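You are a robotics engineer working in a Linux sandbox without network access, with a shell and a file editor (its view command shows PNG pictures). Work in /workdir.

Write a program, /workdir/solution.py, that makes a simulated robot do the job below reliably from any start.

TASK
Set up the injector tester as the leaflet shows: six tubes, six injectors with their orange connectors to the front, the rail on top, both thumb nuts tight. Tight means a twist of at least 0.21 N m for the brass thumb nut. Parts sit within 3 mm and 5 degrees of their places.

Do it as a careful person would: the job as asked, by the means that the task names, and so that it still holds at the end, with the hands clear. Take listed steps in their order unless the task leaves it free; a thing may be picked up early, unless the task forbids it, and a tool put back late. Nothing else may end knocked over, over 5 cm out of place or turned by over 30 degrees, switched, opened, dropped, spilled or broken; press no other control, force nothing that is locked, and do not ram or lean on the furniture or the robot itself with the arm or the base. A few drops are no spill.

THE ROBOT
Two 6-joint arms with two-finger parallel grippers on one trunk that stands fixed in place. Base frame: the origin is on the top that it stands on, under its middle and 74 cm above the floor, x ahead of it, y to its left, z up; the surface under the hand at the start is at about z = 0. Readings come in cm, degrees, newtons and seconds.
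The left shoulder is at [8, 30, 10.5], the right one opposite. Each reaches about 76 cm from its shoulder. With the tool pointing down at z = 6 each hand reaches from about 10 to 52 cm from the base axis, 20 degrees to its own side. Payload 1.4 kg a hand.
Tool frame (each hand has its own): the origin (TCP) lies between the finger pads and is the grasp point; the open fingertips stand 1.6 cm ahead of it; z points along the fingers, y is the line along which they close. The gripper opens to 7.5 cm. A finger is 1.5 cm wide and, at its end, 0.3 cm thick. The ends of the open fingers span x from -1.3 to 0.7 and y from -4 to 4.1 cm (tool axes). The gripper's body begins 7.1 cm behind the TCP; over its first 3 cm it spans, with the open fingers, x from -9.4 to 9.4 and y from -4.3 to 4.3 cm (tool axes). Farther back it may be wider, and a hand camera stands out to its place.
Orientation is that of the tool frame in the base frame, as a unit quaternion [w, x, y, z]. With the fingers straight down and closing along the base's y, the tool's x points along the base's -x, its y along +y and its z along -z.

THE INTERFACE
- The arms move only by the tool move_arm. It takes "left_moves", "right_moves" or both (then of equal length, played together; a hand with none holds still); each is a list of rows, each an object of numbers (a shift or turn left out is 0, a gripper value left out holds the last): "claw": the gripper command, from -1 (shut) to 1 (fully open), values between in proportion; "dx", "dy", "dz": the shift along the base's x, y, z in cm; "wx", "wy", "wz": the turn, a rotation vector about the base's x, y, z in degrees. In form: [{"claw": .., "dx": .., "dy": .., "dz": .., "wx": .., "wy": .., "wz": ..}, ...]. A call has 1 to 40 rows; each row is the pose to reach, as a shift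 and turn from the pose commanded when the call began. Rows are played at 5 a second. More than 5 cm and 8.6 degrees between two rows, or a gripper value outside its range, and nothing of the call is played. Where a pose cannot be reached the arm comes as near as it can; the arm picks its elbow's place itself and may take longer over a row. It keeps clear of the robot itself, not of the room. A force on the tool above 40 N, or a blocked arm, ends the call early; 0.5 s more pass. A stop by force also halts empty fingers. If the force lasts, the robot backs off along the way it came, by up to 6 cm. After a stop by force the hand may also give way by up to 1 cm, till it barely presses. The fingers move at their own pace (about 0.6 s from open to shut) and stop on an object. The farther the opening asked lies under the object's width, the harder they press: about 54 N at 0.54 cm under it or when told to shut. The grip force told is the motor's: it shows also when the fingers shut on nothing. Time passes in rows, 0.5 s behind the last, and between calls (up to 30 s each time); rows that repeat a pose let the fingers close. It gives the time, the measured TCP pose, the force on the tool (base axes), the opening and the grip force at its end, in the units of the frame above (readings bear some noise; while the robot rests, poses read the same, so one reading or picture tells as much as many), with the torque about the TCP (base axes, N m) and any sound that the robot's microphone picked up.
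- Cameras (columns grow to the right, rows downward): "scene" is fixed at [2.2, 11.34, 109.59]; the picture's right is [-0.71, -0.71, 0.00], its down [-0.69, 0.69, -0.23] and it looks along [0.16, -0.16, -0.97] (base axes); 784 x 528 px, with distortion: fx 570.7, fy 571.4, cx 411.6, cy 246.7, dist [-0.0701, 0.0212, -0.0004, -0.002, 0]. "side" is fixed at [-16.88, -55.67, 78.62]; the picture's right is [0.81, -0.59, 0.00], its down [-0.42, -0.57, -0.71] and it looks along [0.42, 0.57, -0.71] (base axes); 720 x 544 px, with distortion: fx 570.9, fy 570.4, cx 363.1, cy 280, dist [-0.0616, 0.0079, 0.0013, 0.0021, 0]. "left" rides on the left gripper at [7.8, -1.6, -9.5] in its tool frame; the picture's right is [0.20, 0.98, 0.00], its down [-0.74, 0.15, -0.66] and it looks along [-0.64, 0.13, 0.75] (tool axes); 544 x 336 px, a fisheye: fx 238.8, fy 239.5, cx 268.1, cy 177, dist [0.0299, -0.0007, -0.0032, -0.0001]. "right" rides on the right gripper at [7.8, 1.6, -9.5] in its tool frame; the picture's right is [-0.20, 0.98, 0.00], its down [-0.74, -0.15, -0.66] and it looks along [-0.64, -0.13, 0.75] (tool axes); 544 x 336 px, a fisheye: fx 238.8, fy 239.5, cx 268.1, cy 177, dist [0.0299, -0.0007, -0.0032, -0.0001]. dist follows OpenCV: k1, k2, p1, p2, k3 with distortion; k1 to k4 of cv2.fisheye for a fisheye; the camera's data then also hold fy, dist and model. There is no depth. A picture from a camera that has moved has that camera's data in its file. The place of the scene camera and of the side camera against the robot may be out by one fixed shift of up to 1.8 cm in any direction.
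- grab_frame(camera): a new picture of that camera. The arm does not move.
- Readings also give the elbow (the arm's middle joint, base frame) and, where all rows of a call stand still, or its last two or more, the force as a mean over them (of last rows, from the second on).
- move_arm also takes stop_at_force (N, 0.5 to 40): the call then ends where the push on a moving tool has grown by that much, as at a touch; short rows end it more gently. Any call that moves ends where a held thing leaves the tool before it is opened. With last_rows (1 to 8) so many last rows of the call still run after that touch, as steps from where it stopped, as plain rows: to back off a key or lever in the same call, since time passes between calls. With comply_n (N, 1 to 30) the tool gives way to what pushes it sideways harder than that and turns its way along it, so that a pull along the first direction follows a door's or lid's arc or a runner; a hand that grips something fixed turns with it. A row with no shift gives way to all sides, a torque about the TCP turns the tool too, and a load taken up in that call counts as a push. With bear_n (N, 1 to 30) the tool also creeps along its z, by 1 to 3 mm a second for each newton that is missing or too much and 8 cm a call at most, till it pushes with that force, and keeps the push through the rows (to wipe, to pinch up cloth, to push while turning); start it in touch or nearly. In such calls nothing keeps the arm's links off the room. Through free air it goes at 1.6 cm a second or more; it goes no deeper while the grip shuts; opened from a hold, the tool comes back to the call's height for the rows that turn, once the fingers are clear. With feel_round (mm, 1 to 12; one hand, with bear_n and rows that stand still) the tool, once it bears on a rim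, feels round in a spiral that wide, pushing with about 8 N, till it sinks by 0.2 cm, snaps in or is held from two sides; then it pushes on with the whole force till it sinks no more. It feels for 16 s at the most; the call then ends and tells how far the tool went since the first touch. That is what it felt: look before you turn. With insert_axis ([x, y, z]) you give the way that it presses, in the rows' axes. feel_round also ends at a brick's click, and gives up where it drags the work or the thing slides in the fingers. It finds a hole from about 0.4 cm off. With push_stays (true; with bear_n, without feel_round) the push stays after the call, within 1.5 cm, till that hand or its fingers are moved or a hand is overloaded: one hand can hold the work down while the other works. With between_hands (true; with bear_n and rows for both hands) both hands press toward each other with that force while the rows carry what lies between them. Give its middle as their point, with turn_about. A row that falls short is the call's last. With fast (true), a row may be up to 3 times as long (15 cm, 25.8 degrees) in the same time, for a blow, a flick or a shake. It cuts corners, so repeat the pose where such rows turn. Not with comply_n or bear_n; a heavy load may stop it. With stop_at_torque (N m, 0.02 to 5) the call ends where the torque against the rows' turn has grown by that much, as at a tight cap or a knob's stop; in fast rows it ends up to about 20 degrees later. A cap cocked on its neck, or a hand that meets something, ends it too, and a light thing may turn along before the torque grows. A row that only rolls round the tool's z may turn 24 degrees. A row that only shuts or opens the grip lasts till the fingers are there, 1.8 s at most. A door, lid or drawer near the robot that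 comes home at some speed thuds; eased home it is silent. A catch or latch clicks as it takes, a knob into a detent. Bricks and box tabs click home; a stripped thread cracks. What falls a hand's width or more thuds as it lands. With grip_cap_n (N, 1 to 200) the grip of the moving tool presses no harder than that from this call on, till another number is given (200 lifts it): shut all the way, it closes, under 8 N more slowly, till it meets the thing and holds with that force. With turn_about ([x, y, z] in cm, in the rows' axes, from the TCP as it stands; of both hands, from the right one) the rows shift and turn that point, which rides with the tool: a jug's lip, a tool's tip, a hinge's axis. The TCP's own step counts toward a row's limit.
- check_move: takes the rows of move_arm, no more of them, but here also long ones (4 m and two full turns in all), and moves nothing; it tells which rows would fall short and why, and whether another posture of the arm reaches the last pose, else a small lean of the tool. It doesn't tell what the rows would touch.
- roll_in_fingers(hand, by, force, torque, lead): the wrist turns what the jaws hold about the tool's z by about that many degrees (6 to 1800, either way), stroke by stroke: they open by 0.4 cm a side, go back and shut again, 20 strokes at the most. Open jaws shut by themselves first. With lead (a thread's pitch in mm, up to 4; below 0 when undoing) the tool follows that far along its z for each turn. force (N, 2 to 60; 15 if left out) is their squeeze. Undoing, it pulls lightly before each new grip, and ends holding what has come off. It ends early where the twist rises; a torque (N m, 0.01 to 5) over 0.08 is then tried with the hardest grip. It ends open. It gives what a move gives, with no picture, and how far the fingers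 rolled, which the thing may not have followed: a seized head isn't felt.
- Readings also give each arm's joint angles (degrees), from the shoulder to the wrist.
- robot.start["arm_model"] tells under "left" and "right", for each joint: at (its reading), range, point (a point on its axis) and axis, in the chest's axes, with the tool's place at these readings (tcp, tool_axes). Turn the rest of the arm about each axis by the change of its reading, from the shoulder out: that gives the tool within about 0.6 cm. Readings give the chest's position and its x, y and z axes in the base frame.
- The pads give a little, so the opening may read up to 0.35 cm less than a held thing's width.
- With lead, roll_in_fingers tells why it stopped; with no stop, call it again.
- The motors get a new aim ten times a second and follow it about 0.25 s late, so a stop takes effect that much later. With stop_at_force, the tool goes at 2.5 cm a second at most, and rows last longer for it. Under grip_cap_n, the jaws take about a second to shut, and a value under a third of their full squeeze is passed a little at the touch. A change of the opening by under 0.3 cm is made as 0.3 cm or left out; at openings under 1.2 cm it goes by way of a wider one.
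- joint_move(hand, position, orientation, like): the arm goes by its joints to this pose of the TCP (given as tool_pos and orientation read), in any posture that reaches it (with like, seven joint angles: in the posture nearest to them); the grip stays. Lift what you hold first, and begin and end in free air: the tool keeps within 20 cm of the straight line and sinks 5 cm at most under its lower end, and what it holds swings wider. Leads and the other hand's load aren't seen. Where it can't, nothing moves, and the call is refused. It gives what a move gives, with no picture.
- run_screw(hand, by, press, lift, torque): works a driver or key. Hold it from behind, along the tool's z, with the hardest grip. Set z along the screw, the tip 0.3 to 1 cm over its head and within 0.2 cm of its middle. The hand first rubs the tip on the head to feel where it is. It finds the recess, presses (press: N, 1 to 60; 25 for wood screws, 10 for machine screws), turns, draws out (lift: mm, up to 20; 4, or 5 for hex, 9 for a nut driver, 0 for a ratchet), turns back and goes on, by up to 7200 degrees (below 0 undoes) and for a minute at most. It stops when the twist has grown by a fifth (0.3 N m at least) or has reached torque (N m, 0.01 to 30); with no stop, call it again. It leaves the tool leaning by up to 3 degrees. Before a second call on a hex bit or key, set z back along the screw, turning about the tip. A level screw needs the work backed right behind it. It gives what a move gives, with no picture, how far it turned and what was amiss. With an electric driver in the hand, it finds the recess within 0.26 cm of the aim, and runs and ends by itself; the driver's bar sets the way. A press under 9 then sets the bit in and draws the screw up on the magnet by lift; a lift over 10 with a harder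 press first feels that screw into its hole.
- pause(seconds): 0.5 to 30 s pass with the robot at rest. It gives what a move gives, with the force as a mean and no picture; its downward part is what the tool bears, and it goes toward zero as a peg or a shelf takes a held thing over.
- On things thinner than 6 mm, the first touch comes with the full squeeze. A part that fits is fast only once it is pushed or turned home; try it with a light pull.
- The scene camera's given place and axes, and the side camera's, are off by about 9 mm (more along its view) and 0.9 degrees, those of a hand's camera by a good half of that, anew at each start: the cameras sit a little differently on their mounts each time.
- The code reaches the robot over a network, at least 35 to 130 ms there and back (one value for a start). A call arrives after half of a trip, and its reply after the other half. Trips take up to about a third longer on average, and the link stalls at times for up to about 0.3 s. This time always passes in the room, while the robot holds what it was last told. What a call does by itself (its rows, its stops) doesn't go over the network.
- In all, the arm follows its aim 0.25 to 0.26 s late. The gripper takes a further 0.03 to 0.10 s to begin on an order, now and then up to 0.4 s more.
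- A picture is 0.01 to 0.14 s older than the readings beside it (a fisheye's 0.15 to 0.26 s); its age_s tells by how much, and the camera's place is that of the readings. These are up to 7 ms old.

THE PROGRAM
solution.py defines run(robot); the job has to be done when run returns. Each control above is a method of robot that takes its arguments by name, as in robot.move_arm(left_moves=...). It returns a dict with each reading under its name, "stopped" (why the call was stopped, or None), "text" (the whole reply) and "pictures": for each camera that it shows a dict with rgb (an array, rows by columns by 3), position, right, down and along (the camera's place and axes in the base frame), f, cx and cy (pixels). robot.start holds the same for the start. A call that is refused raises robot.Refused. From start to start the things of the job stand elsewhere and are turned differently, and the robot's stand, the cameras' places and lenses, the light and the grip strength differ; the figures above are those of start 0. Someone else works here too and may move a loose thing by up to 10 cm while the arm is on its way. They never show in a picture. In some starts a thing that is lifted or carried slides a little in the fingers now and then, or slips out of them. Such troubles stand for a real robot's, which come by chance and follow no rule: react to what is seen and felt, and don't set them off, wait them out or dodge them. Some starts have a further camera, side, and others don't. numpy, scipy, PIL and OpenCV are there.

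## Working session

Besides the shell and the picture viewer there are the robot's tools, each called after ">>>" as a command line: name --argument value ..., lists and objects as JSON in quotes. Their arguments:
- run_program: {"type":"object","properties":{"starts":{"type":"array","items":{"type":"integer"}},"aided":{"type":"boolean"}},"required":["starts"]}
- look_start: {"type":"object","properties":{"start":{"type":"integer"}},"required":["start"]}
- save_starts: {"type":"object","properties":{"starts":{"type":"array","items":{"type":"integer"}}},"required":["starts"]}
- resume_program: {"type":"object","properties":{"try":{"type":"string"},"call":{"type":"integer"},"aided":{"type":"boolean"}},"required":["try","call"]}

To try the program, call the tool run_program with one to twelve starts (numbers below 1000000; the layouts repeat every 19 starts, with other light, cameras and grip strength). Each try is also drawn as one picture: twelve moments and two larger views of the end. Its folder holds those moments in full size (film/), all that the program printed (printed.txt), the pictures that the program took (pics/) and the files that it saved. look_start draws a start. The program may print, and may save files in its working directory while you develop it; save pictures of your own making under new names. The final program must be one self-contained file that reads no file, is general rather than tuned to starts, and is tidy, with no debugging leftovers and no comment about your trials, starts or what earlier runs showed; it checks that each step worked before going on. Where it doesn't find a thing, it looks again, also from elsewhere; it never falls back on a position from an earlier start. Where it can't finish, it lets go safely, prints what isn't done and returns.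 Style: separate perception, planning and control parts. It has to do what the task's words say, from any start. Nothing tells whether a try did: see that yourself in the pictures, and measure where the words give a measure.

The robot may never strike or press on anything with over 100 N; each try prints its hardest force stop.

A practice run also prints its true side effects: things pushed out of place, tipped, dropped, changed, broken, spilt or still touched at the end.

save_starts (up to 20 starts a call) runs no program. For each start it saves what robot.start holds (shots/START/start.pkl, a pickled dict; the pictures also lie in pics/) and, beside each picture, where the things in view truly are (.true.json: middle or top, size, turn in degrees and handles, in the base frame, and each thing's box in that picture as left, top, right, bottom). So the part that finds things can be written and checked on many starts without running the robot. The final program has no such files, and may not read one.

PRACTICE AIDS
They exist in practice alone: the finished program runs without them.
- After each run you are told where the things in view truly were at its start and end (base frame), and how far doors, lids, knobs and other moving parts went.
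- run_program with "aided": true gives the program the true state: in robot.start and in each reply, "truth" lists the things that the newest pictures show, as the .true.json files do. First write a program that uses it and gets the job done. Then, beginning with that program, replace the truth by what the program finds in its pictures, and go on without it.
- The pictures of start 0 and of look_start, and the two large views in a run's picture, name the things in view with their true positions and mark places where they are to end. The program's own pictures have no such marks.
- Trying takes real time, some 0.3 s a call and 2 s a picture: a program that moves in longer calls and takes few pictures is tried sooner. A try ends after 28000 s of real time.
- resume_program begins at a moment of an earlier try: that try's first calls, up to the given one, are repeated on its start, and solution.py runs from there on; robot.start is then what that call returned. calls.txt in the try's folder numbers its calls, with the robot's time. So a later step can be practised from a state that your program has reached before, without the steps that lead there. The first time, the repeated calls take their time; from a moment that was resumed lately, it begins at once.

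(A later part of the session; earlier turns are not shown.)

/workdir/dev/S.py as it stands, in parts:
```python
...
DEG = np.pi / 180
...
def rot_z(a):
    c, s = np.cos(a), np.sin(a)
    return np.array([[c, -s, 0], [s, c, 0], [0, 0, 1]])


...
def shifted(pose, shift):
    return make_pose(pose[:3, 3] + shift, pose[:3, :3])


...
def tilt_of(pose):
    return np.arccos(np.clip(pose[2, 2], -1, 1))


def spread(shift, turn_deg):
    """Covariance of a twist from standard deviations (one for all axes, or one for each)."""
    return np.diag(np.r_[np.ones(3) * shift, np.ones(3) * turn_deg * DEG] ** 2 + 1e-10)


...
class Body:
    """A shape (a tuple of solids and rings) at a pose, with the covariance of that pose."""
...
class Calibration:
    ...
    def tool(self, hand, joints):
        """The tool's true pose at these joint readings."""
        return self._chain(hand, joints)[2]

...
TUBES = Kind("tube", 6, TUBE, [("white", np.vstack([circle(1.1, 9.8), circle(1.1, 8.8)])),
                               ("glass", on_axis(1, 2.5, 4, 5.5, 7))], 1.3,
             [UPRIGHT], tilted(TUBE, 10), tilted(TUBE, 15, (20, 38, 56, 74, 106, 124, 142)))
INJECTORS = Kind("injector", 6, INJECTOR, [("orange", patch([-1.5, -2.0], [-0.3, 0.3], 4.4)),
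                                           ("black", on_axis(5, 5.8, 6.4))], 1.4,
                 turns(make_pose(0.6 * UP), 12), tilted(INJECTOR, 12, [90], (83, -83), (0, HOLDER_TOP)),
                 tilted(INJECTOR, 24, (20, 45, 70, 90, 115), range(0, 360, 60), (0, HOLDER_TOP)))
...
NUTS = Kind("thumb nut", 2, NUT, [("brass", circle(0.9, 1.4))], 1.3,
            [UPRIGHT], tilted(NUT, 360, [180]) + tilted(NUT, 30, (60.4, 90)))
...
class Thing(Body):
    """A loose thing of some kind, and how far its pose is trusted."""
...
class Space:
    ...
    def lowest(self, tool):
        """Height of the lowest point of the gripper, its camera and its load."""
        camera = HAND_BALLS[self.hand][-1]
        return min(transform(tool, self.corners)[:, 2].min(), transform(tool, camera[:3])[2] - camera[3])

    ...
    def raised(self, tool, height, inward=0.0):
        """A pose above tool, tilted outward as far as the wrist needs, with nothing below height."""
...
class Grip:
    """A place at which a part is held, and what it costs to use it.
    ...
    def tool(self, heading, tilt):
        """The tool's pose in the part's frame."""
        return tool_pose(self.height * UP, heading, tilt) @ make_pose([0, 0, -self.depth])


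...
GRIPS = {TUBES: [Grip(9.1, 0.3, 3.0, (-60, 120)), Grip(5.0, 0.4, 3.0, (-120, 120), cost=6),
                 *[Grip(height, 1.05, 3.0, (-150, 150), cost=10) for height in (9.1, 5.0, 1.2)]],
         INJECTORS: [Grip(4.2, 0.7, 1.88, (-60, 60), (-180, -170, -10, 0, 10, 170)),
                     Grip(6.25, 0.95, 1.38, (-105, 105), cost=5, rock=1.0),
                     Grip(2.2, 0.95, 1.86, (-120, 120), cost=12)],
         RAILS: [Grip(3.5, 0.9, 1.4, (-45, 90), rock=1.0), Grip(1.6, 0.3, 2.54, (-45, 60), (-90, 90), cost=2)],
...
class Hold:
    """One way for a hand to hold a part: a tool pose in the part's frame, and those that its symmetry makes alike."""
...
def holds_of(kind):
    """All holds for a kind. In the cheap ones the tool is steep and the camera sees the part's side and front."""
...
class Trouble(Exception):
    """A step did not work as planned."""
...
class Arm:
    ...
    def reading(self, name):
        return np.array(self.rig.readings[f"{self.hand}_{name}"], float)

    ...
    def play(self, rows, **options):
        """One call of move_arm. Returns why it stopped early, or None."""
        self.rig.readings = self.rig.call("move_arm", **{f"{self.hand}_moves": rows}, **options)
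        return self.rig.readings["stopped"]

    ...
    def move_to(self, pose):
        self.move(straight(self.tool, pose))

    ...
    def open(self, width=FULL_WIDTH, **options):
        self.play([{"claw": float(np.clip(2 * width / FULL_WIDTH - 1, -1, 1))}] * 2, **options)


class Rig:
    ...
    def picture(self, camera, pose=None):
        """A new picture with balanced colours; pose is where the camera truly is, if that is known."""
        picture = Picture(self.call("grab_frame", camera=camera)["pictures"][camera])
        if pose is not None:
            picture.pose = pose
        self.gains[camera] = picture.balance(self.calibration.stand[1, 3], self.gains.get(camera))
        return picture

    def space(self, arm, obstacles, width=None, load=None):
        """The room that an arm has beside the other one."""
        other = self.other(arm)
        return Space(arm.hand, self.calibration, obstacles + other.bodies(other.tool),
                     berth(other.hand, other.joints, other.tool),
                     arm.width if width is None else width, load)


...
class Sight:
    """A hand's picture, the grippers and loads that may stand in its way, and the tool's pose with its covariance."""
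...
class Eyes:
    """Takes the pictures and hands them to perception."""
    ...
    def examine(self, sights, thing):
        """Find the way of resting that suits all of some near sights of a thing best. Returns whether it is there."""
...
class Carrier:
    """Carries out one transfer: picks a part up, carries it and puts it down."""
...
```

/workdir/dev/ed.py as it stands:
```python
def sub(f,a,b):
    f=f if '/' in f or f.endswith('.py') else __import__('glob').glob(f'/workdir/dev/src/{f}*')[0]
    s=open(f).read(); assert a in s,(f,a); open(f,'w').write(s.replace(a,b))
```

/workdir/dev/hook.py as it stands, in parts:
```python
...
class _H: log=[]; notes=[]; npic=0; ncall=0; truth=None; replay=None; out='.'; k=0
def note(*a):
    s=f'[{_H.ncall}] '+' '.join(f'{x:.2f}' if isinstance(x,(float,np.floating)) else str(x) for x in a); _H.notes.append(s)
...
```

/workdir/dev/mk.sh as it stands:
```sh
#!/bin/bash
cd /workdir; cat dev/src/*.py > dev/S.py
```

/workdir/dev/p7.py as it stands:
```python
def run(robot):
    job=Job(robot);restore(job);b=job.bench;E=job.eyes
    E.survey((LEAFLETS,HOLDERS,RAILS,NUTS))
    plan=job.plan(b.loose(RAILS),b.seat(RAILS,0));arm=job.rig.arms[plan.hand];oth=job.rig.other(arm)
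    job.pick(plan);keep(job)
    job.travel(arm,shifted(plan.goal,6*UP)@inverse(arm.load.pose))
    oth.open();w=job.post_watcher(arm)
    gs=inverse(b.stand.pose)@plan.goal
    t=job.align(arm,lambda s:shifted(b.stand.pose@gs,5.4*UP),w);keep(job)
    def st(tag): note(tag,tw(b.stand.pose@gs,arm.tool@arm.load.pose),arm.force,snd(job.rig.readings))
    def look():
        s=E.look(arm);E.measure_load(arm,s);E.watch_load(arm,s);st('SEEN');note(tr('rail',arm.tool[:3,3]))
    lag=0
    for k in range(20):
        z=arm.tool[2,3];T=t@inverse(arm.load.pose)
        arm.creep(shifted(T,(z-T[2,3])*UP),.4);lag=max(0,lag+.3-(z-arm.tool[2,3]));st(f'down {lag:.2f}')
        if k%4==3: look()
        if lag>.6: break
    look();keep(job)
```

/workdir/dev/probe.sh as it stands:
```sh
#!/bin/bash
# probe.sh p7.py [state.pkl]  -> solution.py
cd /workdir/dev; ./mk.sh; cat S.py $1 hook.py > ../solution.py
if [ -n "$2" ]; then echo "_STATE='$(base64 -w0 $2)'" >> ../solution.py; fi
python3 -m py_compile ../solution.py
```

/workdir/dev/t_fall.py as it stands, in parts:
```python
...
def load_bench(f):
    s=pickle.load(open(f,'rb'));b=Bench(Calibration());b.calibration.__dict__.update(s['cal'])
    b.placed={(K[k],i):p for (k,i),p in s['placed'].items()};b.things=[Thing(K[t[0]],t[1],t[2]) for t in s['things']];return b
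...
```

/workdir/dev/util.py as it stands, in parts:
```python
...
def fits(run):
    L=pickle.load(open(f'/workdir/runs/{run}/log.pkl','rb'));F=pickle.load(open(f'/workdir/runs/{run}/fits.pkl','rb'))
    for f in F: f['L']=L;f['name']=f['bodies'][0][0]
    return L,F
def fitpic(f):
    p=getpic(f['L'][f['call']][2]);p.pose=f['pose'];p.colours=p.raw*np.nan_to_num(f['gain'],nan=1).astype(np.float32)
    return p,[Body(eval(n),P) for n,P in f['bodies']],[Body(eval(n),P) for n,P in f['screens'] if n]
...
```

```bash
cd /workdir/dev; cat > e1.py <<'E'
from ed import sub
sub('62','''                     Grip(2.2, 0.95, 1.86, (-120, 120), cost=12)],''','''                     Grip(2.2, 0.95, 1.86, (-120, 120), cost=12),
                     Grip(6.25, 1.2, 1.38, (-135, 135), (-97, -83, 83, 97), cost=9, rock=1.0),
                     Grip(2.2, 1.2, 1.86, (-135, 135), (-97, -83, 83, 97), cost=13)],''')
E
python3 e1.py; ./mk.sh
export OMP_NUM_THREADS=1 OPENBLAS_NUM_THREADS=1; timeout 450 python3 t_lie.py i 0 3 > o1 2>&1 & timeout 450 python3 t_lie.py i  9 11 > o2 2>&1; wait; cat o1 o2; python3 -c "
from util import *
print([len(holds_of(k)) for k in GRIPS]); print(sorted({(round(r[2,3],2)) for r in INJECTORS.rests[1]}))
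for g in GRIPS[INJECTORS][3:]: print([(h,t) for h in g.headings[2:] for t in g.tilts.tolist() if Hold(INJECTORS,'left',g,g.tool(h*DEG,t*DEG)).fits() and 30<abs(t)<70])
"; grep -h -E "see injector" ../runs/019_start15/notes.txt | sed -n 1,3p
```

```text
0 27,-31,r1:39,l0:6 22,-48,r4:51,l0:6 24,-35,r1:35,r0:5 37,-22,r3:23 34s
3 16,-25,r1:35,r0:5 31,-19,r4:54,l0:5 36,-29,r1:60,l3:36,l0:5 17,-6,l3:39,r0:8 72s
9 25,-7,r1:21 21,-25,r3:57,r3:22 22,-11,r1:41,l1:11 36,1,r1:54,r3:22 37s
11 18,-43,r1:57,r0:6 32,-37,r3:21 38,-47,r1:45,r3:19 19,-25,NONE 66s
[342, 3754, 666, 188]
[np.float64(0.94), np.float64(3.14)]
[(83, -67.5), (83, -60.0), (83, -52.5), (83, -45.0), (83, -37.5), (83, 37.5), (83, 45.0), (83, 52.5), (83, 60.0), (83, 67.5), (97, -67.5), (97, -60.0), (97, -52.5), (97, -45.0), (97, -37.5), (97, 37.5), (97, 45.0), (97, 52.5), (97, 60.0), (97, 67.5)]
[(83, -67.5), (83, -60.0), (83, -52.5), (83, -45.0), (97, -67.5), (97, -60.0), (97, -52.5)]
[156]   see injector 1 0.84 119 0.68 [ 0.04  0.06  0.06 -0.04  0.06 -0.39]
[156]   see injector 1 0.90 120 0.68 [ 0.2   0.    0.01  0.03  0.07 -0.84]
[156]   see injector 1 0.92 122 0.69 [ 0.18 -0.    0.04  0.    0.08 -1.87]
```

```bash
cd /workdir/dev; cat > p12.py <<'E'

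def setup(job):
    rng=np.random.default_rng(int(abs(job.rig.arms['left'].reading('tool_pos').sum())*1000))
    todo={TUBES:1,INJECTORS:1,NUTS:1}
    ap=Carrier.approach
    def approach(self,stations):
        if todo.get(self.kind):
            todo[self.kind]-=1; a=self.arm; h=rng.uniform(1,6.5)
            way=job.rig.space(a,[],load=a.load).raised(a.tool,job.rig.space(a,[],load=a.load).lowest(a.tool)+h)
            if self.kind is INJECTORS: way=shifted(way,rot_z(rng.uniform(0,7))@[.9,0,1])
            a.move_to(way); a.play([{'dz':1.0,'dx':rng.normal()*.3,'dy':rng.normal()*.3,'claw':2*(a.width+.7)/7.5-1}]*3); a.play([{'dz':1.5}]); a.open(0)
            job.rig.picture('scene'); note('DROPPED',self.kind.name,h,[(t['centre'],t['yaw'],t['tilt']) for t in _H.truth if t['tilt']>3 and self.kind.name[-4:] in t['name']])
            raise Trouble('injected drop')
        return ap(self,stations)
    Carrier.approach=approach
E
./probe.sh p12.py; cat replay.py | head -30
```

```text
"""python3 replay.py RUN [main.py]: runs the current source on a logged try's replies"""
import sys,pickle,os,cv2,numpy as np
os.system('/workdir/dev/mk.sh')
def load(run,main=None,pre=''):
    src=open('/workdir/dev/S.py').read()+(open(main).read() if main else '')+open('/workdir/dev/hook.py').read()
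    open('/workdir/dev/R.py','w').write(src);G={'__name__':'R'};exec(compile(src,'/workdir/dev/R.py','exec'),G)
    L=pickle.load(open(f'/workdir/runs/{run}/log.pkl','rb'))
    def dec(r):
        return {**r,'pictures':{c:{**p,'rgb':cv2.imdecode(p['rgb'],1)} for c,p in r['pictures'].items()}} if r.get('pictures') else r
    class End(BaseException): pass
    class Rb:
        class Refused(Exception): pass
        start=dec(L[0][2]);i=0;stop=10**9
        def __getattr__(s,name):
            def f(**kw):
                s.i+=1
                if s.i>=len(L) or L[s.i][0]!=name or s.i>s.stop: raise End(f'replay ends at {s.i} {name}')
                return dec(L[s.i][2])
            return f
    os.system('rm -rf /workdir/v/rep; mkdir -p /workdir/v/rep');G['_H'].replay=True;G['_H'].out='/workdir/v/rep'
    return G,Rb(),End
if __name__=='__main__':
    G,rb,End=load(*sys.argv[1:])
    try: G['run'](rb)
    except End as e: print(e)
```

```bash
cd /workdir/dev; timeout 500 python3 replay.py 019_start2 p12.py 2>&1 | tail -5 | cut -c1-300; grep -E "examine|survey" ../v/rep/notes.txt | cut -c1-260 | head -6
```

```text
    picture = Picture(self.call("grab_frame", camera=camera)["pictures"][camera])
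                      ~~~~~~~~~~~~~~~~~~~~~~~~~~~~~~~~~~~~~~~~~~~~~~~~~~^^^^^^^^
KeyError: 'left'

[48] TROUBLE the right arm stopped: the arm fell short [] [49] calls 49 real 17.97 in calls 0.10
[8] survey [('lea', 0, 58, -17, 1), ('hol', 0, 32, -37, 0), ('rai', 0, 47, -6, 0), ('tub', 0, 47, 21, 0), ('tub', 0, 34, 20, 0), ('tub', 0, 43, 31, 0), ('tub', 0, 18, 20, 0), ('tub', 0, 26, 35, 0), ('tub', 0, 28, 24, 0), ('inj', 0, 36, -37, 0), ('inj', 0, 29, 
[44] survey [('lea', 0, 58, -17, 1), ('hol', 0, 32, -37, 0), ('rai', 0, 47, -6, 0), ('tub', 0, 46, 21, 0), ('tub', 0, 17, 20, 0), ('tub', 0, 33, 20, 0), ('tub', 0, 25, 34, 0), ('tub', 0, 42, 31, 0), ('tub', 0, 27, 24, 0), ('inj', 0, 35, -37, 0), ('inj', 0, 29,
```

```bash
cd /workdir/dev; cat > z2.py <<'E'
from t_fall import *
import S
S.note=lambda *a: print(*a) if a[0]=='examine' else None
S.tw=tw;S.tr=lambda *a:'';S.pz=lambda p:np.r_[p[:3,3],tilt_of(p)/DEG].round(1)
for run,cs,k in (('019_start17',(313,327),NUTS),('019_start9',(317,459),NUTS),('019_start6',(312,333),NUTS),('019_start15',(179,),INJECTORS),('019_start0',(226,),INJECTORS),('019_start17',(79,),TUBES)):
    L,F=fits(run);Ss=sorted(glob.glob(f'../runs/{run}/state*.pkl'));b=load_bench([s for s in Ss if int(s[-8:-4])<=cs[0]][-1]);sights=[]
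    for c in cs:
        f=[f for f in F if f['call']==c][-1];p,bd,scr=fitpic(f)
        g=[Body(eval(n),P) for n,P in f['screens'] if n and 'grip' in n];sights.append(Sight(p,g,g[-1].pose,spread(.1,.3)))
    t=Thing(k,bd[0].pose);b.things=[x for x in b.things if np.linalg.norm(x.middle-t.middle)>2]+[t];t0=time.time()
    print(Eyes(None,b).examine(sights,t),round(time.time()-t0))
E
python3 z2.py
```

```text
examine thumb nut [0.976 0.976 0.869 0.976 0.9  ] [0, 0, 166, 0, 166] [ 46.7 -29.    0.    0. ] 
True 2
examine thumb nut [0.88  0.776 0.964 0.739] [180, 162, 60, 162] [40.  -2.6  0.8 60.4] 
True 1
examine thumb nut [0.945 0.924 0.933 0.935] [180, 176, 180, 176] [ 39.3 -25.3   1.9 180. ] 
True 1
examine injector [0.764 0.764 0.794] [90, 90, 88] [ 22.2 -20.5   0.7  88.1] 
True 5
examine injector [0.921 0.921] [0, 0] [ 21.5 -34.8   0.6   0.1] 
True 2
examine tube [0.71  0.751] [145, 87] [24.  -2.8  1.  87.4] 
True 3
```

>>> run_program --starts '[0,1,2,4,5,6,7,8,9,10,11,12]' --aided true

```text
start 0: the program ran to its end; ended at 4399 s after 1034 calls; force stops 1, the hardest at 42 N; side effects: none; picture: runs/020_start0/film.png
truly, at the start (base frame, cm): measuring tube middle [25.7, 26.5, 5.0], turned 5.0 degrees; fuel injector middle [19.3, -30.2, 4.0], turned -70.0 degrees; measuring tube middle [18.5, 27.0, 5.0], turned -117.0 degrees; fuel injector middle [21.0, -34.9, 4.0], turned -70.0 degrees; measuring tube middle [22.3, 40.7, 5.0], turned -124.0 degrees; fuel injector middle [22.7, -39.6, 4.0], turned -70.0 degrees; measuring tube middle [32.1, 26.5, 5.0], turned -86.0 degrees; fuel injector middle [25.5, -28.0, 4.0], turned -70.0 degrees; measuring tube middle [33.2, 33.7, 5.0], turned 93.0 degrees; fuel injector middle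 [27.1, -32.7, 4.0], turned -70.0 degrees; measuring tube middle [40.5, 34.3, 5.0], turned -102.0 degrees; fuel injector middle [28.8, -37.4, 4.0], turned -70.0 degrees; red fuel rail middle [46.9, 0.4, 2.1], turned -108.0 degrees; brass thumb nut middle [46.9, 28.0, 1.0], turned 69.0 degrees; brass thumb nut middle [49.8, -22.9, 1.0], turned -113.0 degrees; injector holder middle [24.6, -33.7, 1.1], turned -70.0 degrees
truly, at the end (base frame, cm): measuring tube middle [31.5, -2.3, 7.0], turned -63.0 degrees; fuel injector middle [30.7, 2.3, 13.8], turned -90.0 degrees; measuring tube middle [31.5, -6.9, 7.0], turned 143.0 degrees; fuel injector middle [30.8, -6.9, 13.8], turned -90.0 degrees; measuring tube middle [31.5, 6.9, 7.0], turned 136.0 degrees; fuel injector middle [12.2, -33.5, 0.9], turned 1.0 degrees; measuring tube middle [31.5, 11.5, 7.0], turned -146.0 degrees; fuel injector middle [30.8, -11.5, 13.8], turned -91.0 degrees; measuring tube middle [31.5, 2.3, 7.0], turned 37.0 degrees; fuel injector middle [30.7, 6.9, 13.8], turned -90.0 degrees; measuring tube middle [31.5, -11.5, 7.0], turned -170.0 degrees; fuel injector middle [30.8, 11.4, 13.8], turned -90.0 degrees; red fuel rail middle [46.9, 0.4, 2.1], turned -108.0 degrees; brass thumb nut middle [46.9, 28.0, 1.0], turned 69.0 degrees; brass thumb nut middle [49.8, -22.9, 1.0], turned -113.0 degrees; injector holder middle [24.6, -33.7, 1.1], turned -70.0 degrees
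Not done: injector 4 is not in its place.
Not done: rail 1 is not in its place.
Not done: thumb nut 1 is not in its place.
Not done: thumb nut 2 is not in its place.
Not done: the thumb nuts are not both proved tight (no hand can take a injector as it lies).
e hard
[986] TROUBLE no hand can take a injector as it lies ['stops so far: 1, the hard
[1001] TROUBLE no hand can take a injector as it lies ['stops so far: 1, the har
[1016] TROUBLE no hand can take a injector as it lies ['stops so far: 1, the har
[1031] TROUBLE no hand can take a injector as it lies ['stops so far: 1, the har [1034] calls 1034 real 5772.18 in calls 2558.42

start 1: the program ran to its end; ended at 2222 s after 1003 calls; force stops 0; side effects: none; picture: runs/020_start1/film.png
truly, at the start (base frame, cm): measuring tube middle [20.3, 22.6, 5.0], turned -126.0 degrees; fuel injector middle [26.6, -25.2, 4.0], turned -83.0 degrees; measuring tube middle [27.7, 33.5, 5.0], turned -116.0 degrees; fuel injector middle [27.2, -30.2, 4.0], turned -83.0 degrees; measuring tube middle [15.8, 34.4, 5.0], turned 81.0 degrees; fuel injector middle [27.9, -35.2, 4.0], turned -83.0 degrees; measuring tube middle [40.2, 27.4, 5.0], turned 157.0 degrees; fuel injector middle [33.1, -24.4, 4.0], turned -83.0 degrees; measuring tube middle [46.0, 34.2, 5.0], turned -76.0 degrees; fuel injector middle [33.7, -29.4, 4.0], turned -83.0 degrees; measuring tube middle [34.4, 47.6, 5.0], turned -75.0 degrees; fuel injector middle [34.3, -34.3, 4.0], turned -83.0 degrees; red fuel rail middle [45.9, 5.5, 2.1], turned -85.0 degrees; brass thumb nut middle [48.0, 25.8, 1.0], turned -120.0 degrees; brass thumb nut middle [40.9, -21.4, 1.0], turned -86.0 degrees; injector holder middle [31.0, -29.7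, 1.1], turned -83.0 degrees
truly, at the end (base frame, cm): measuring tube middle [31.5, 7.3, 7.0], turned 175.0 degrees; fuel injector middle [30.8, -6.5, 13.8], turned -90.0 degrees; measuring tube middle [31.5, 16.5, 7.0], turned 124.0 degrees; fuel injector middle [30.7, -2.0, 13.8], turned -86.0 degrees; measuring tube middle [31.5, 2.7, 7.0], turned -58.0 degrees; fuel injector middle [30.7, 16.5, 13.8], turned -91.0 degrees; measuring tube middle [31.5, 11.9, 7.0], turned 37.0 degrees; fuel injector middle [30.7, 11.9, 13.8], turned -90.0 degrees; measuring tube middle [31.5, -6.5, 7.0], turned 171.0 degrees; fuel injector middle [30.8, 7.2, 13.8], turned -87.0 degrees; measuring tube middle [31.5, -1.9, 7.0], turned 159.0 degrees; fuel injector middle [30.8, 2.7, 13.8], turned -90.0 degrees; red fuel rail middle [31.5, 4.9, 18.0], turned -90.0 degrees; brass thumb nut middle [31.5, 20.2, 19.5], turned 178.0 degrees; brass thumb nut middle [31.5, -10.2, 19.5], turned -2.0 degrees
The tester is set up.
[466] TROUBLE there is no room to put the injector down as it is held []
[495] TROUBLE there is no room to put the injector down as it is held [] [1003] calls 1003 real 3039.66 in calls 2143.48

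start 2: the program ran to its end; ended at 2146 s after 933 calls; force stops 0; side effects: none; picture: runs/020_start2/film.png
truly, at the start (base frame, cm): measuring tube middle [17.1, 20.0, 5.0], turned -70.0 degrees; fuel injector middle [29.1, -30.9, 4.0], turned -102.0 degrees; measuring tube middle [27.0, 24.4, 5.0], turned 79.0 degrees; fuel injector middle [28.1, -35.8, 4.0], turned -102.0 degrees; measuring tube middle [25.7, 34.5, 5.0], turned -88.0 degrees; fuel injector middle [27.1, -40.7, 4.0], turned -102.0 degrees; measuring tube middle [33.5, 19.8, 5.0], turned -32.0 degrees; fuel injector middle [35.5, -32.2, 4.0], turned -102.0 degrees; measuring tube middle [46.3, 20.5, 5.0], turned -66.0 degrees; fuel injector middle [34.5, -37.1, 4.0], turned -102.0 degrees; measuring tube middle [42.5, 31.3, 5.0], turned -120.0 degrees; fuel injector middle [33.5, -42.0, 4.0], turned -102.0 degrees; red fuel rail middle [46.8, -6.1, 2.1], turned -104.0 degrees; brass thumb nut middle [45.2, 14.5, 1.0], turned -102.0 degrees; brass thumb nut middle [46.0, -28.0, 1.0], turned -112.0 degrees; injector holder middle [31.8, -36.6, 1.1], turned -102.0 degrees
truly, at the end (base frame, cm): measuring tube middle [31.5, -7.3, 7.0], turned -77.0 degrees; fuel injector middle [30.8, -7.3, 13.8], turned -90.0 degrees; measuring tube middle [31.5, 6.5, 7.0], turned 80.0 degrees; fuel injector middle [30.8, -2.7, 13.8], turned -90.0 degrees; measuring tube middle [31.5, -2.7, 7.0], turned -120.0 degrees; fuel injector middle [30.7, 1.8, 13.8], turned -90.0 degrees; measuring tube middle [31.5, -11.9, 7.0], turned -62.0 degrees; fuel injector middle [30.7, 6.5, 13.8], turned -90.0 degrees; measuring tube middle [31.5, -16.5, 7.0], turned -117.0 degrees;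 fuel injector middle [30.7, -16.5, 13.8], turned -89.0 degrees; measuring tube middle [31.5, 1.9, 7.0], turned 148.0 degrees; fuel injector middle [30.8, -11.9, 13.8], turned -90.0 degrees; red fuel rail middle [31.5, -5.0, 18.0], turned -90.0 degrees; brass thumb nut middle [31.5, 10.2, 19.5], turned -132.0 degrees; brass thumb nut middle [31.5, -20.2, 19.6], turned 61.0 degrees
The tester is set up.
 [933] calls 933 real 2843.23 in calls 2045.59

start 4: the program ran to its end; ended at 2192 s after 1018 calls; force stops 1, the hardest at 41 N; side effects: none; picture: runs/020_start4/film.png
truly, at the start (base frame, cm): measuring tube middle [17.6, 17.1, 5.0], turned 145.0 degrees; fuel injector middle [23.6, -30.3, 4.0], turned -82.0 degrees; measuring tube middle [20.0, 27.1, 5.0], turned -125.0 degrees; fuel injector middle [24.3, -35.2, 4.0], turned -82.0 degrees; measuring tube middle [27.5, 26.3, 5.0], turned -106.0 degrees; fuel injector middle [25.0, -40.2, 4.0], turned -82.0 degrees; measuring tube middle [43.6, 20.2, 5.0], turned -104.0 degrees; fuel injector middle [30.0, -29.4, 4.0], turned -82.0 degrees; measuring tube middle [34.4, 28.3, 5.0], turned -94.0 degrees; fuel injector middle [30.7, -34.3, 4.0], turned -82.0 degrees; measuring tube middle [25.5, 20.6, 5.0], turned -93.0 degrees; fuel injector middle [31.4, -39.3, 4.0], turned -82.0 degrees; red fuel rail middle [47.0, -3.7, 2.1], turned 105.0 degrees; brass thumb nut middle [50.2, 18.8, 1.0], turned 39.0 degrees; brass thumb nut middle [46.9, -24.7, 1.0], turned -88.0 degrees; injector holder middle [28.0, -34.7, 1.1], turned -82.0 degrees
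truly, at the end (base frame, cm): measuring tube middle [31.5, 6.5, 7.0], turned 86.0 degrees; fuel injector middle [30.7, -7.3, 13.8], turned -89.0 degrees; measuring tube middle [31.5, -11.9, 7.0], turned 146.0 degrees; fuel injector middle [30.7, -2.7, 13.8], turned -90.0 degrees; measuring tube middle [31.5, -2.7, 7.0], turned -116.0 degrees; fuel injector middle [30.7, 1.9, 13.8], turned -90.0 degrees; measuring tube middle [31.5, 1.9, 7.0], turned -123.0 degrees; fuel injector middle [30.7, 6.5, 13.8], turned -89.0 degrees; measuring tube middle [31.5, -16.5, 7.0], turned 156.0 degrees; fuel injector middle [30.7, -16.5, 13.8], turned -89.0 degrees; measuring tube middle [31.5, -7.3, 7.0], turned 143.0 degrees; fuel injector middle [30.7, -11.9, 13.8], turned -90.0 degrees; red fuel rail middle [31.4, -5.0, 18.0], turned 90.0 degrees; brass thumb nut middle [31.5, 10.2, 19.5], turned -64.0 degrees; brass thumb nut middle [31.5, -20.2, 19.6], turned 4.0 degrees
The tester is set up.
[283] TROUBLE the left arm stopped: stopped in row 2 (left hand): the force on t
[289] TROUBLE there is no room to take the tube as planned ['stops so far: 1, th [1018] calls 1018 real 2997.50 in calls 2152.09

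start 5: the program ran to its end; ended at 2591 s after 1099 calls; force stops 1, the hardest at 44 N; side effects: none; picture: runs/020_start5/film.png
truly, at the start (base frame, cm): measuring tube middle [17.7, 21.0, 5.0], turned -118.0 degrees; fuel injector middle [18.2, -35.9, 4.0], turned -55.0 degrees; measuring tube middle [23.0, 14.9, 5.0], turned -97.0 degrees; fuel injector middle [21.0, -40.0, 4.0], turned -55.0 degrees; measuring tube middle [15.3, 30.8, 5.0], turned -93.0 degrees; fuel injector middle [23.9, -44.2, 4.0], turned -55.0 degrees; measuring tube middle [42.1, 21.1, 5.0], turned -119.0 degrees; fuel injector middle [23.6, -32.2, 4.0], turned -55.0 degrees; measuring tube middle [26.4, 21.7, 5.0], turned -74.0 degrees; fuel injector middle [26.4, -36.3, 4.0], turned -55.0 degrees; measuring tube middle [35.6, 25.8, 5.0], turned -125.0 degrees; fuel injector middle [29.2, -40.5, 4.0], turned -55.0 degrees; red fuel rail middle [44.8, 0.6, 2.1], turned -97.0 degrees; brass thumb nut middle [51.5, 25.6, 1.0], turned 0.0 degrees; brass thumb nut middle [38.5, -30.4, 1.0], turned -82.0 degrees; injector holder middle [24.1, -37.9, 1.1], turned -55.0 degrees
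truly, at the end (base frame, cm): measuring tube middle [31.5, 1.9, 7.0], turned -178.0 degrees; fuel injector middle [30.7, -2.7, 13.8], turned -89.0 degrees; measuring tube middle [31.5, -16.5, 7.0], turned -87.0 degrees; fuel injector middle [30.8, -16.5, 13.8], turned -89.0 degrees; measuring tube middle [31.5, -11.9, 7.0], turned 167.0 degrees; fuel injector middle [30.7, -7.3, 13.8], turned -90.0 degrees; measuring tube middle [31.5, -7.3, 7.0], turned 74.0 degrees; fuel injector middle [30.7, -12.0, 13.8], turned -90.0 degrees; measuring tube middle [31.5, 6.5, 7.0], turned -164.0 degrees; fuel injector middle [30.8, 1.9, 13.8], turned -90.0 degrees; measuring tube middle [31.5, -2.7, 7.0], turned -56.0 degrees; fuel injector middle [30.7, 6.5, 13.8], turned -90.0 degrees; red fuel rail middle [31.5, -5.0, 18.1], turned -90.0 degrees; brass thumb nut middle [31.5, 10.2, 19.5], turned -131.0 degrees; brass thumb nut middle [31.5, -20.2, 19.6], turned 65.0 degrees; injector holder middle [24.2, -37.9, 1.1], turned -55.0 degrees
The tester is set up.
[172] TROUBLE something is not where it was []
[228] TROUBLE there is no room to take the tube as planned []
[344] TROUBLE the left arm stopped: stopped in row 3 (left hand): the force on t [1099] calls 1099 real 3351.26 in calls 2264.14

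start 6: the program ran to its end; ended at 3511 s after 1358 calls; force stops 0; side effects: none; picture: runs/020_start6/film.png
truly, at the start (base frame, cm): measuring tube middle [24.1, 28.8, 5.0], turned -90.0 degrees; fuel injector middle [24.2, -22.0, 4.0], turned -88.0 degrees; measuring tube middle [21.6, 34.0, 5.0], turned -72.0 degrees; fuel injector middle [24.3, -27.0, 4.0], turned -88.0 degrees; measuring tube middle [28.9, 46.6, 5.0], turned -107.0 degrees; fuel injector middle [24.5, -32.0, 4.0], turned -88.0 degrees; measuring tube middle [40.0, 30.4, 5.0], turned -121.0 degrees; fuel injector middle [30.7, -21.8, 4.0], turned -88.0 degrees; measuring tube middle [47.5, 38.3, 5.0], turned -171.0 degrees; fuel injector middle [30.8, -26.8, 4.0], turned -88.0 degrees; measuring tube middle [34.1, 36.6, 5.0], turned -79.0 degrees; fuel injector middle [31.0, -31.8, 4.0], turned -88.0 degrees; red fuel rail middle [44.7, 9.0, 2.1], turned -98.0 degrees; brass thumb nut middle [47.2, 29.9, 1.0], turned 85.0 degrees; brass thumb nut middle [40.5, -20.9, 1.0], turned -77.0 degrees; injector holder middle [28.1, -26.9, 1.1], turned -88.0 degrees
truly, at the end (base frame, cm): measuring tube middle [31.5, 11.9, 7.0], turned -110.0 degrees; fuel injector middle [30.7, -6.5, 13.8], turned -91.0 degrees; measuring tube middle [31.5, -1.9, 7.0], turned 138.0 degrees; fuel injector middle [30.7, 7.3, 13.8], turned -90.0 degrees; measuring tube middle [31.5, 7.3, 7.0], turned 173.0 degrees; fuel injector middle [30.7, 16.5, 13.8], turned -92.0 degrees; measuring tube middle [31.5, -6.5, 7.0], turned -160.0 degrees; fuel injector middle [30.7, 11.9, 13.8], turned -90.0 degrees; measuring tube middle [31.5, 2.7, 7.0], turned -146.0 degrees; fuel injector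 middle [30.7, -1.9, 13.8], turned -89.0 degrees; measuring tube middle [31.5, 16.5, 7.0], turned 159.0 degrees; fuel injector middle [30.7, 2.7, 13.8], turned -90.0 degrees; red fuel rail middle [31.5, 5.0, 18.0], turned -90.0 degrees; brass thumb nut middle [31.5, 20.2, 19.5], turned 39.0 degrees; brass thumb nut middle [31.5, -10.2, 19.5], turned 37.0 degrees
The tester is set up.
[151] TROUBLE the left arm stopped: stopped in row 8 (left hand): the held thing
[668] TROUBLE the right arm stopped: stopped in row 3 (right hand): the held thi
[988] TROUBLE the left arm stopped: stopped in row 3 (left hand): the held thing [1358] calls 1358 real 4542.07 in calls 2592.67

start 7: the program ran to its end; ended at 2090 s after 980 calls; force stops 0; side effects: none; picture: runs/020_start7/film.png
truly, at the start (base frame, cm): measuring tube middle [20.7, 20.0, 5.0], turned -90.0 degrees; fuel injector middle [25.8, -22.0, 4.0], turned -121.0 degrees; measuring tube middle [20.6, 25.9, 5.0], turned -116.0 degrees; fuel injector middle [23.2, -26.3, 4.0], turned -121.0 degrees; measuring tube middle [21.5, 35.3, 5.0], turned -78.0 degrees; fuel injector middle [20.6, -30.6, 4.0], turned -121.0 degrees; measuring tube middle [27.5, 32.0, 5.0], turned -98.0 degrees; fuel injector middle [31.3, -25.4, 4.0], turned -121.0 degrees; measuring tube middle [30.4, 39.2, 5.0], turned -76.0 degrees; fuel injector middle [28.8, -29.7, 4.0], turned -121.0 degrees; measuring tube middle [23.3, 44.6, 5.0], turned -107.0 degrees; fuel injector middle [26.2, -33.9, 4.0], turned -121.0 degrees; red fuel rail middle [45.8, 11.5, 2.1], turned -89.0 degrees; brass thumb nut middle [41.5, 36.2, 1.0], turned -132.0 degrees; brass thumb nut middle [42.4, -24.8, 1.0], turned -58.0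 degrees; injector holder middle [26.4, -28.3, 1.1], turned -121.0 degrees
truly, at the end (base frame, cm): measuring tube middle [31.5, -1.9, 7.0], turned -100.0 degrees; fuel injector middle [30.8, 16.5, 13.8], turned -90.0 degrees; measuring tube middle [31.5, 2.7, 7.0], turned 153.0 degrees; fuel injector middle [30.7, -1.9, 13.8], turned -90.0 degrees; measuring tube middle [31.5, 7.3, 7.0], turned -178.0 degrees; fuel injector middle [30.7, 7.3, 13.8], turned -89.0 degrees; measuring tube middle [31.5, 16.5, 7.0], turned -169.0 degrees; fuel injector middle [30.7, 2.7, 13.8], turned -90.0 degrees; measuring tube middle [31.5, 11.9, 7.0], turned 145.0 degrees; fuel injector middle [30.7, 11.9, 13.8], turned -90.0 degrees; measuring tube middle [31.5, -6.5, 7.0], turned 164.0 degrees; fuel injector middle [30.7, -6.5, 13.8], turned -91.0 degrees; red fuel rail middle [31.5, 5.0, 18.0], turned -90.0 degrees; brass thumb nut middle [31.5, 20.2, 19.5], turned 146.0 degrees; brass thumb nut middle [31.5, -10.2, 19.5], turned 44.0 degrees
The tester is set up.
 [980] calls 980 real 2813.54 in calls 2077.32

start 8: the program ran to its end; ended at 1977 s after 913 calls; force stops 0; side effects: none; picture: runs/020_start8/film.png
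truly, at the start (base frame, cm): measuring tube middle [19.8, 17.1, 5.0], turned -62.0 degrees; fuel injector middle [22.0, -30.0, 4.0], turned -99.0 degrees; measuring tube middle [26.1, 22.0, 5.0], turned -141.0 degrees; fuel injector middle [21.2, -34.9, 4.0], turned -99.0 degrees; measuring tube middle [24.3, 30.7, 5.0], turned -103.0 degrees; fuel injector middle [20.5, -39.9, 4.0], turned -99.0 degrees; measuring tube middle [33.0, 19.7, 5.0], turned -91.0 degrees; fuel injector middle [28.4, -31.0, 4.0], turned -99.0 degrees; measuring tube middle [32.6, 26.2, 5.0], turned -110.0 degrees; fuel injector middle [27.7, -35.9, 4.0], turned -99.0 degrees; measuring tube middle [46.3, 34.1, 5.0], turned -86.0 degrees; fuel injector middle [26.9, -40.8, 4.0], turned -99.0 degrees; red fuel rail middle [43.9, -3.6, 2.1], turned 99.0 degrees; brass thumb nut middle [42.1, 23.2, 1.0], turned -53.0 degrees; brass thumb nut middle [46.3, -28.2, 1.0], turned -179.0 degrees; injector holder middle [25.0, -35.5, 1.1], turned -99.0 degrees
truly, at the end (base frame, cm): measuring tube middle [31.5, 6.5, 7.0], turned -91.0 degrees; fuel injector middle [30.7, -7.3, 13.8], turned -90.0 degrees; measuring tube middle [31.5, -7.3, 7.0], turned -35.0 degrees; fuel injector middle [30.8, -2.7, 13.8], turned -89.0 degrees; measuring tube middle [31.5, -11.9, 7.0], turned -154.0 degrees; fuel injector middle [30.8, -16.5, 13.8], turned -90.0 degrees; measuring tube middle [31.5, -2.7, 7.0], turned 170.0 degrees; fuel injector middle [30.7, -11.9, 13.8], turned -91.0 degrees; measuring tube middle [31.5, 1.9, 7.0], turned -99.0 degrees; fuel injector middle [30.8, 1.9, 13.8], turned -90.0 degrees; measuring tube middle [31.5, -16.5, 7.0], turned 124.0 degrees; fuel injector middle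 [30.8, 6.5, 13.8], turned -90.0 degrees; red fuel rail middle [31.5, -5.0, 18.0], turned 90.0 degrees; brass thumb nut middle [31.5, 10.2, 19.5], turned -97.0 degrees; brass thumb nut middle [31.5, -20.2, 19.5], turned -75.0 degrees; injector holder middle [25.0, -35.5, 1.1], turned -99.0 degrees
The tester is set up.
[486] TROUBLE something is not where it was [] [913] calls 913 real 2698.44 in calls 2030.26

start 9: the program ran to its end; ended at 4336 s after 985 calls; force stops 0; side effects: none; picture: runs/020_start9/film.png
truly, at the start (base frame, cm): measuring tube middle [23.6, 47.7, 5.0], turned 67.0 degrees; fuel injector middle [19.7, -4.9, 4.0], turned -93.0 degrees; measuring tube middle [17.3, 57.4, 5.0], turned -103.0 degrees; fuel injector middle [19.4, -9.9, 4.0], turned -93.0 degrees; measuring tube middle [25.4, 57.7, 5.0], turned -148.0 degrees; fuel injector middle [19.1, -14.9, 4.0], turned -93.0 degrees; measuring tube middle [33.1, 49.9, 5.0], turned -101.0 degrees; fuel injector middle [26.2, -5.3, 4.0], turned -93.0 degrees; measuring tube middle [42.9, 56.5, 5.0], turned -1.0 degrees; fuel injector middle [25.9, -10.3, 4.0], turned -93.0 degrees; measuring tube middle [37.1, 65.2, 5.0], turned -85.0 degrees; fuel injector middle [25.6, -15.2, 4.0], turned -93.0 degrees; red fuel rail middle [46.8, 20.9, 2.1], turned -108.0 degrees; brass thumb nut middle [42.2, 51.4, 1.0], turned -125.0 degrees; brass thumb nut middle [40.2, -2.5, 1.0], turned -78.0 degrees; injector holder middle [23.2, -10.1, 1.1], turned -93.0 degrees
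truly, at the end (base frame, cm): measuring tube middle [31.5, 31.9, 7.0], turned -3.0 degrees; fuel injector middle [30.7, 31.9, 13.8], turned -90.0 degrees; measuring tube middle [31.5, 22.7, 7.0], turned -162.0 degrees; fuel injector middle [46.9, -10.4, 1.3], turned -129.0 degrees; measuring tube middle [31.5, 13.5, 7.0], turned -17.0 degrees; fuel injector middle [30.7, 18.1, 13.8], turned -90.0 degrees; measuring tube middle [31.5, 36.5, 7.0], turned 50.0 degrees; fuel injector middle [30.7, 36.5, 13.8], turned -90.0 degrees; measuring tube middle [31.5, 27.3, 7.0], turned -102.0 degrees; fuel injector middle [30.7, 13.5, 13.8], turned -90.0 degrees; measuring tube middle [31.5, 18.1, 7.0], turned 145.0 degrees; fuel injector middle [30.7, 27.3, 13.8], turned -90.0 degrees; red fuel rail middle [46.8, 20.9, 2.1], turned -108.0 degrees; brass thumb nut middle [42.2, 51.4, 1.0], turned -125.0 degrees; brass thumb nut middle [40.2, -2.5, 1.0], turned -78.0 degrees
Not done: injector 4 is not in its place.
Not done: rail 1 is not in its place.
Not done: thumb nut 1 is not in its place.
Not done: thumb nut 2 is not in its place.
Not done: the thumb nuts are not both proved tight (no loose injector is to be found).
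oose injector is to be found []
[709] TROUBLE no loose injector is to be found []
[765] TROUBLE no loose injector is to be found []
[820] TROUBLE no loose injector is to be found []
[848] TROUBLE the fingers missed the injector []
[919] TROUBLE no loose injector is to be found []
[984] TROUBLE no loose injector is to be found [] [985] calls 985 real 5801.81 in calls 2556.92

start 10: the program ran to its end; ended at 2413 s after 1063 calls; force stops 0; side effects: none; picture: runs/020_start10/film.png
truly, at the start (base frame, cm): measuring tube middle [20.9, 16.3, 5.0], turned -99.0 degrees; fuel injector middle [22.6, -36.0, 4.0], turned -76.0 degrees; measuring tube middle [25.8, 25.0, 5.0], turned 85.0 degrees; fuel injector middle [23.8, -40.9, 4.0], turned -76.0 degrees; measuring tube middle [28.1, 31.9, 5.0], turned -77.0 degrees; fuel injector middle [25.0, -45.7, 4.0], turned -76.0 degrees; measuring tube middle [31.8, 20.2, 5.0], turned -107.0 degrees; fuel injector middle [28.9, -34.4, 4.0], turned -76.0 degrees; measuring tube middle [47.7, 25.7, 5.0], turned -88.0 degrees; fuel injector middle [30.1, -39.3, 4.0], turned -76.0 degrees; measuring tube middle [34.0, 33.7, 5.0], turned -64.0 degrees; fuel injector middle [31.3, -44.1, 4.0], turned -76.0 degrees; red fuel rail middle [48.7, 2.5, 2.1], turned -101.0 degrees; brass thumb nut middle [57.3, 19.7, 1.0], turned -58.0 degrees; brass thumb nut middle [50.1, -30.8, 1.0], turned -91.0 degrees; injector holder middle [27.5, -40.0, 1.1], turned -76.0 degrees
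truly, at the end (base frame, cm): measuring tube middle [31.6, -7.3, 7.0], turned -77.0 degrees; fuel injector middle [30.8, -11.9, 13.8], turned -90.0 degrees; measuring tube middle [31.5, 1.9, 7.0], turned 37.0 degrees; fuel injector middle [30.8, 6.6, 13.8], turned -90.0 degrees; measuring tube middle [31.5, -2.7, 7.0], turned -128.0 degrees; fuel injector middle [30.8, -7.3, 13.8], turned -90.0 degrees; measuring tube middle [31.5, 6.5, 7.0], turned -78.0 degrees; fuel injector middle [30.8, -16.5, 13.8], turned -91.0 degrees; measuring tube middle [31.6, -16.5, 7.0], turned -98.0 degrees; fuel injector middle [30.8, -2.7, 13.8], turned -90.0 degrees; measuring tube middle [31.5, -11.9, 7.0], turned 176.0 degrees; fuel injector middle [30.8, 1.9, 13.8], turned -90.0 degrees; red fuel rail middle [31.6, -5.0, 18.0], turned -90.0 degrees; brass thumb nut middle [31.5, -20.2, 19.5], turned 27.0 degrees; brass thumb nut middle [31.5, 10.2, 19.5], turned -81.0 degrees; injector holder middle [27.5, -39.9, 1.1], turned -76.0 degrees
The tester is set up.
[296] TROUBLE there is no room to take the injector as planned []
[598] TROUBLE there is no room to take the thumb nut as planned []
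[763] TROUBLE no hand can take a thumb nut as it lies []
[776] TROUBLE there is no room to take the thumb nut as planned [] [1063] calls 1063 real 3240.80 in calls 2309.08

start 11: the program ran to its end; ended at 9226 s after 1678 calls; force stops 0; side effects: none; picture: runs/020_start11/film.png
truly, at the start (base frame, cm): measuring tube middle [39.6, 15.1, 5.0], turned -69.0 degrees; fuel injector middle [17.7, -33.8, 4.0], turned -86.0 degrees; measuring tube middle [21.0, 15.6, 5.0], turned -14.0 degrees; fuel injector middle [18.0, -38.8, 4.0], turned -86.0 degrees; measuring tube middle [26.9, 26.8, 5.0], turned -65.0 degrees; fuel injector middle [18.4, -43.8, 4.0], turned -86.0 degrees; measuring tube middle [45.2, 15.2, 5.0], turned -73.0 degrees; fuel injector middle [24.2, -33.3, 4.0], turned -86.0 degrees; measuring tube middle [37.0, 22.0, 5.0], turned -53.0 degrees; fuel injector middle [24.5, -38.3, 4.0], turned -86.0 degrees; measuring tube middle [25.7, 38.1, 5.0], turned -122.0 degrees; fuel injector middle [24.8, -43.3, 4.0], turned -86.0 degrees; red fuel rail middle [46.4, -8.0, 2.1], turned 71.0 degrees; brass thumb nut middle [47.1, 21.8, 1.0], turned 68.0 degrees; brass thumb nut middle [33.3, -30.4, 1.0], turned -67.0 degrees; injector holder middle [21.8, -38.5, 1.1], turned -86.0 degrees
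truly, at the end (base frame, cm): measuring tube middle [31.5, -2.7, 7.0], turned -139.0 degrees; fuel injector middle [30.8, -2.7, 13.8], turned -89.0 degrees; measuring tube middle [31.5, 1.9, 7.0], turned -73.0 degrees; fuel injector middle [30.7, -11.9, 13.8], turned -90.0 degrees; measuring tube middle [31.5, 6.5, 7.0], turned -124.0 degrees; fuel injector middle [7.2, -43.4, 0.9], turned 35.0 degrees; measuring tube middle [31.5, -11.9, 7.0], turned -110.0 degrees; fuel injector middle [30.8, 1.9, 13.8], turned -89.0 degrees; measuring tube middle [31.5, -16.5, 7.0], turned -164.0 degrees; fuel injector middle [30.8, -16.6, 13.8], turned -90.0 degrees; measuring tube middle [31.5, -7.3, 7.0], turned 143.0 degrees; fuel injector middle [30.8, 6.5, 13.8], turned -90.0 degrees; red fuel rail middle [46.4, -8.0, 2.1], turned 71.0 degrees; brass thumb nut middle [47.1, 21.8, 1.0], turned 68.0 degrees; brass thumb nut middle [33.3, -30.4, 1.0], turned -67.0 degrees; injector holder middle [21.8, -38.5, 1.1], turned -86.0 degrees
Not done: injector 4 is not in its place.
Not done: rail 1 is not in its place.
Not done: thumb nut 1 is not in its place.
Not done: thumb nut 2 is not in its place.
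Not done: the thumb nuts are not both proved tight (no loose injector is to be found).
jector is to be found []
[1297] TROUBLE no loose injector is to be found []
[1372] TROUBLE no loose injector is to be found []
[1446] TROUBLE no loose injector is to be found []
[1521] TROUBLE no loose injector is to be found []
[1595] TROUBLE no loose injector is to be found []
[1677] TROUBLE no loose injector is to be found [] [1678] calls 1678 real 9881.02 in calls 4825.19

start 12: the program ran to its end; ended at 5225 s after 1205 calls; force stops 0; side effects: none; picture: runs/020_start12/film.png
truly, at the start (base frame, cm): measuring tube middle [22.8, 33.6, 5.0], turned -119.0 degrees; fuel injector middle [25.0, -27.0, 4.0], turned -55.0 degrees; measuring tube middle [41.2, 31.2, 5.0], turned -98.0 degrees; fuel injector middle [27.9, -31.1, 4.0], turned -55.0 degrees; measuring tube middle [30.8, 32.9, 5.0], turned -86.0 degrees; fuel injector middle [30.8, -35.2, 4.0], turned -55.0 degrees; measuring tube middle [36.2, 29.5, 5.0], turned -91.0 degrees; fuel injector middle [30.4, -23.3, 4.0], turned -55.0 degrees; measuring tube middle [47.5, 32.1, 5.0], turned -108.0 degrees; fuel injector middle [33.2, -27.4, 4.0], turned -55.0 degrees; measuring tube middle [26.8, 47.5, 5.0], turned 167.0 degrees; fuel injector middle [36.1, -31.4, 4.0], turned -55.0 degrees; red fuel rail middle [42.7, 3.4, 2.1], turned -95.0 degrees; brass thumb nut middle [55.5, 17.3, 1.0], turned -168.0 degrees; brass thumb nut middle [49.0, -9.7, 1.0], turned -112.0 degrees; injector holder middle [31.0, -28.9, 1.1], turned -55.0 degrees
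truly, at the end (base frame, cm): measuring tube middle [31.5, 7.3, 7.0], turned -160.0 degrees; fuel injector middle [30.7, 7.3, 13.8], turned -90.0 degrees; measuring tube middle [31.5, -1.9, 7.0], turned -108.0 degrees; fuel injector middle [30.7, 11.9, 13.8], turned -89.0 degrees; measuring tube middle [31.5, 2.7, 7.0], turned 142.0 degrees; fuel injector middle [30.7, 2.7, 13.8], turned -91.0 degrees; measuring tube middle [31.5, 11.9, 7.0], turned -172.0 degrees; fuel injector middle [30.8, -6.5, 13.8], turned -90.0 degrees; measuring tube middle [31.5, -6.5, 7.0], turned -178.0 degrees; fuel injector middle [30.8, -1.9, 13.8], turned -91.0 degrees; measuring tube middle [31.5, 16.5, 7.0], turned 86.0 degrees; fuel injector middle [30.7, 16.5, 13.8], turned -89.0 degrees; red fuel rail middle [45.4, 11.3, 2.1], turned -90.0 degrees; brass thumb nut middle [55.5, 17.3, 1.0], turned -168.0 degrees; brass thumb nut middle [49.0, -9.7, 1.0], turned -112.0 degrees
Not done: injector 1 is not in its place.
Not done: rail 1 is not in its place.
Not done: thumb nut 1 is not in its place.
Not done: thumb nut 2 is not in its place.
Not done: the thumb nuts are not both proved tight (no loose injector is to be found).
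 injector is to be found []
[821] TROUBLE no loose injector is to be found []
[900] TROUBLE no loose injector is to be found []
[974] TROUBLE no loose injector is to be found []
[1056] TROUBLE no loose injector is to be found []
[1132] TROUBLE no loose injector is to be found []
[1204] TROUBLE no loose injector is to be found [] [1205] calls 1205 real 6199.64 in calls 3032.82
```

```bash
cd /workdir
grep -E "PLAN rail|NOT SEATED|\] TROUBLE|check injector 0|check rail" runs/020_start12/notes.txt | cut -c1-190 | sed 's/  */ /g' | head -24
```

```text
[102] TROUBLE injected drop []
[350] TROUBLE injected drop []
[386] check injector 0 0.79 126 0.70 [-0. 0. 0.01 -0.01 0.19 0.18] ([30.7, 16.5, 13.8], -90.0, 0, [10.4, 17.2])
[586] check injector 0 0.83 125 0.69 [ 0.01 -0. 0.01 0.04 0.23 0.66] ([30.7, 16.5, 13.8], -90.0, 0, [10.4, 17.2])
[593] == PLAN rail left grip 0 4.53 [42.34 3.39 0.05 -4.63 0.05] -> [31.25 4.99 16. 0.04 0. ] [ 0.13 -0.48 -0.87]
[642] check rail 0 0.77 124 0.55 LOOSE [ 0.13 0. -0.07 -0.24 -2.11 -0.01] ([31.5, 5.0, 18.0], -90.0, 0, [16.0, 20.1])
[647] check injector 0 0.42 78 0.44 [ 0. -0.01 0.01 -0.01 -0.01 -0.44] ([30.7, 16.5, 13.8], -90.0, 0, [10.4, 17.2])
[647] check rail 0 0.84 113 0.86 [ 0. -0.01 -0. 0.01 0.02 -0. ] ([31.5, 5.0, 18.0], -90.0, 0, [16.0, 20.1])
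[649] check injector 0 0.47 86 0.46 [-0.03 0. -0.07 -0.08 -0.41 0.36] ([30.7, 16.5, 13.8], -90.0, 0, [10.4, 17.2])
[651] check injector 0 0.37 84 0.47 [-0. 0. -0. -0.06 0.01 -3.32] ([30.7, 16.5, 13.8], -90.0, 0, [10.4, 17.2])
[651] NOT SEATED injector 0
[651] TROUBLE a part does not sit right []
[655] == PLAN rail left grip 0 4.40 [31.27 4.98 16. 0.04 0. ] -> [45.27 10.99 0. 0. 0. ] [ 0.17 -0.47 -0.87]
[747] TROUBLE no loose injector is to be found []
[821] TROUBLE no loose injector is to be found []
[900] TROUBLE no loose injector is to be found []
[974] TROUBLE no loose injector is to be found []
[1056] TROUBLE no loose injector is to be found []
[1132] TROUBLE no loose injector is to be found []
[1204] TROUBLE no loose injector is to be found []
```

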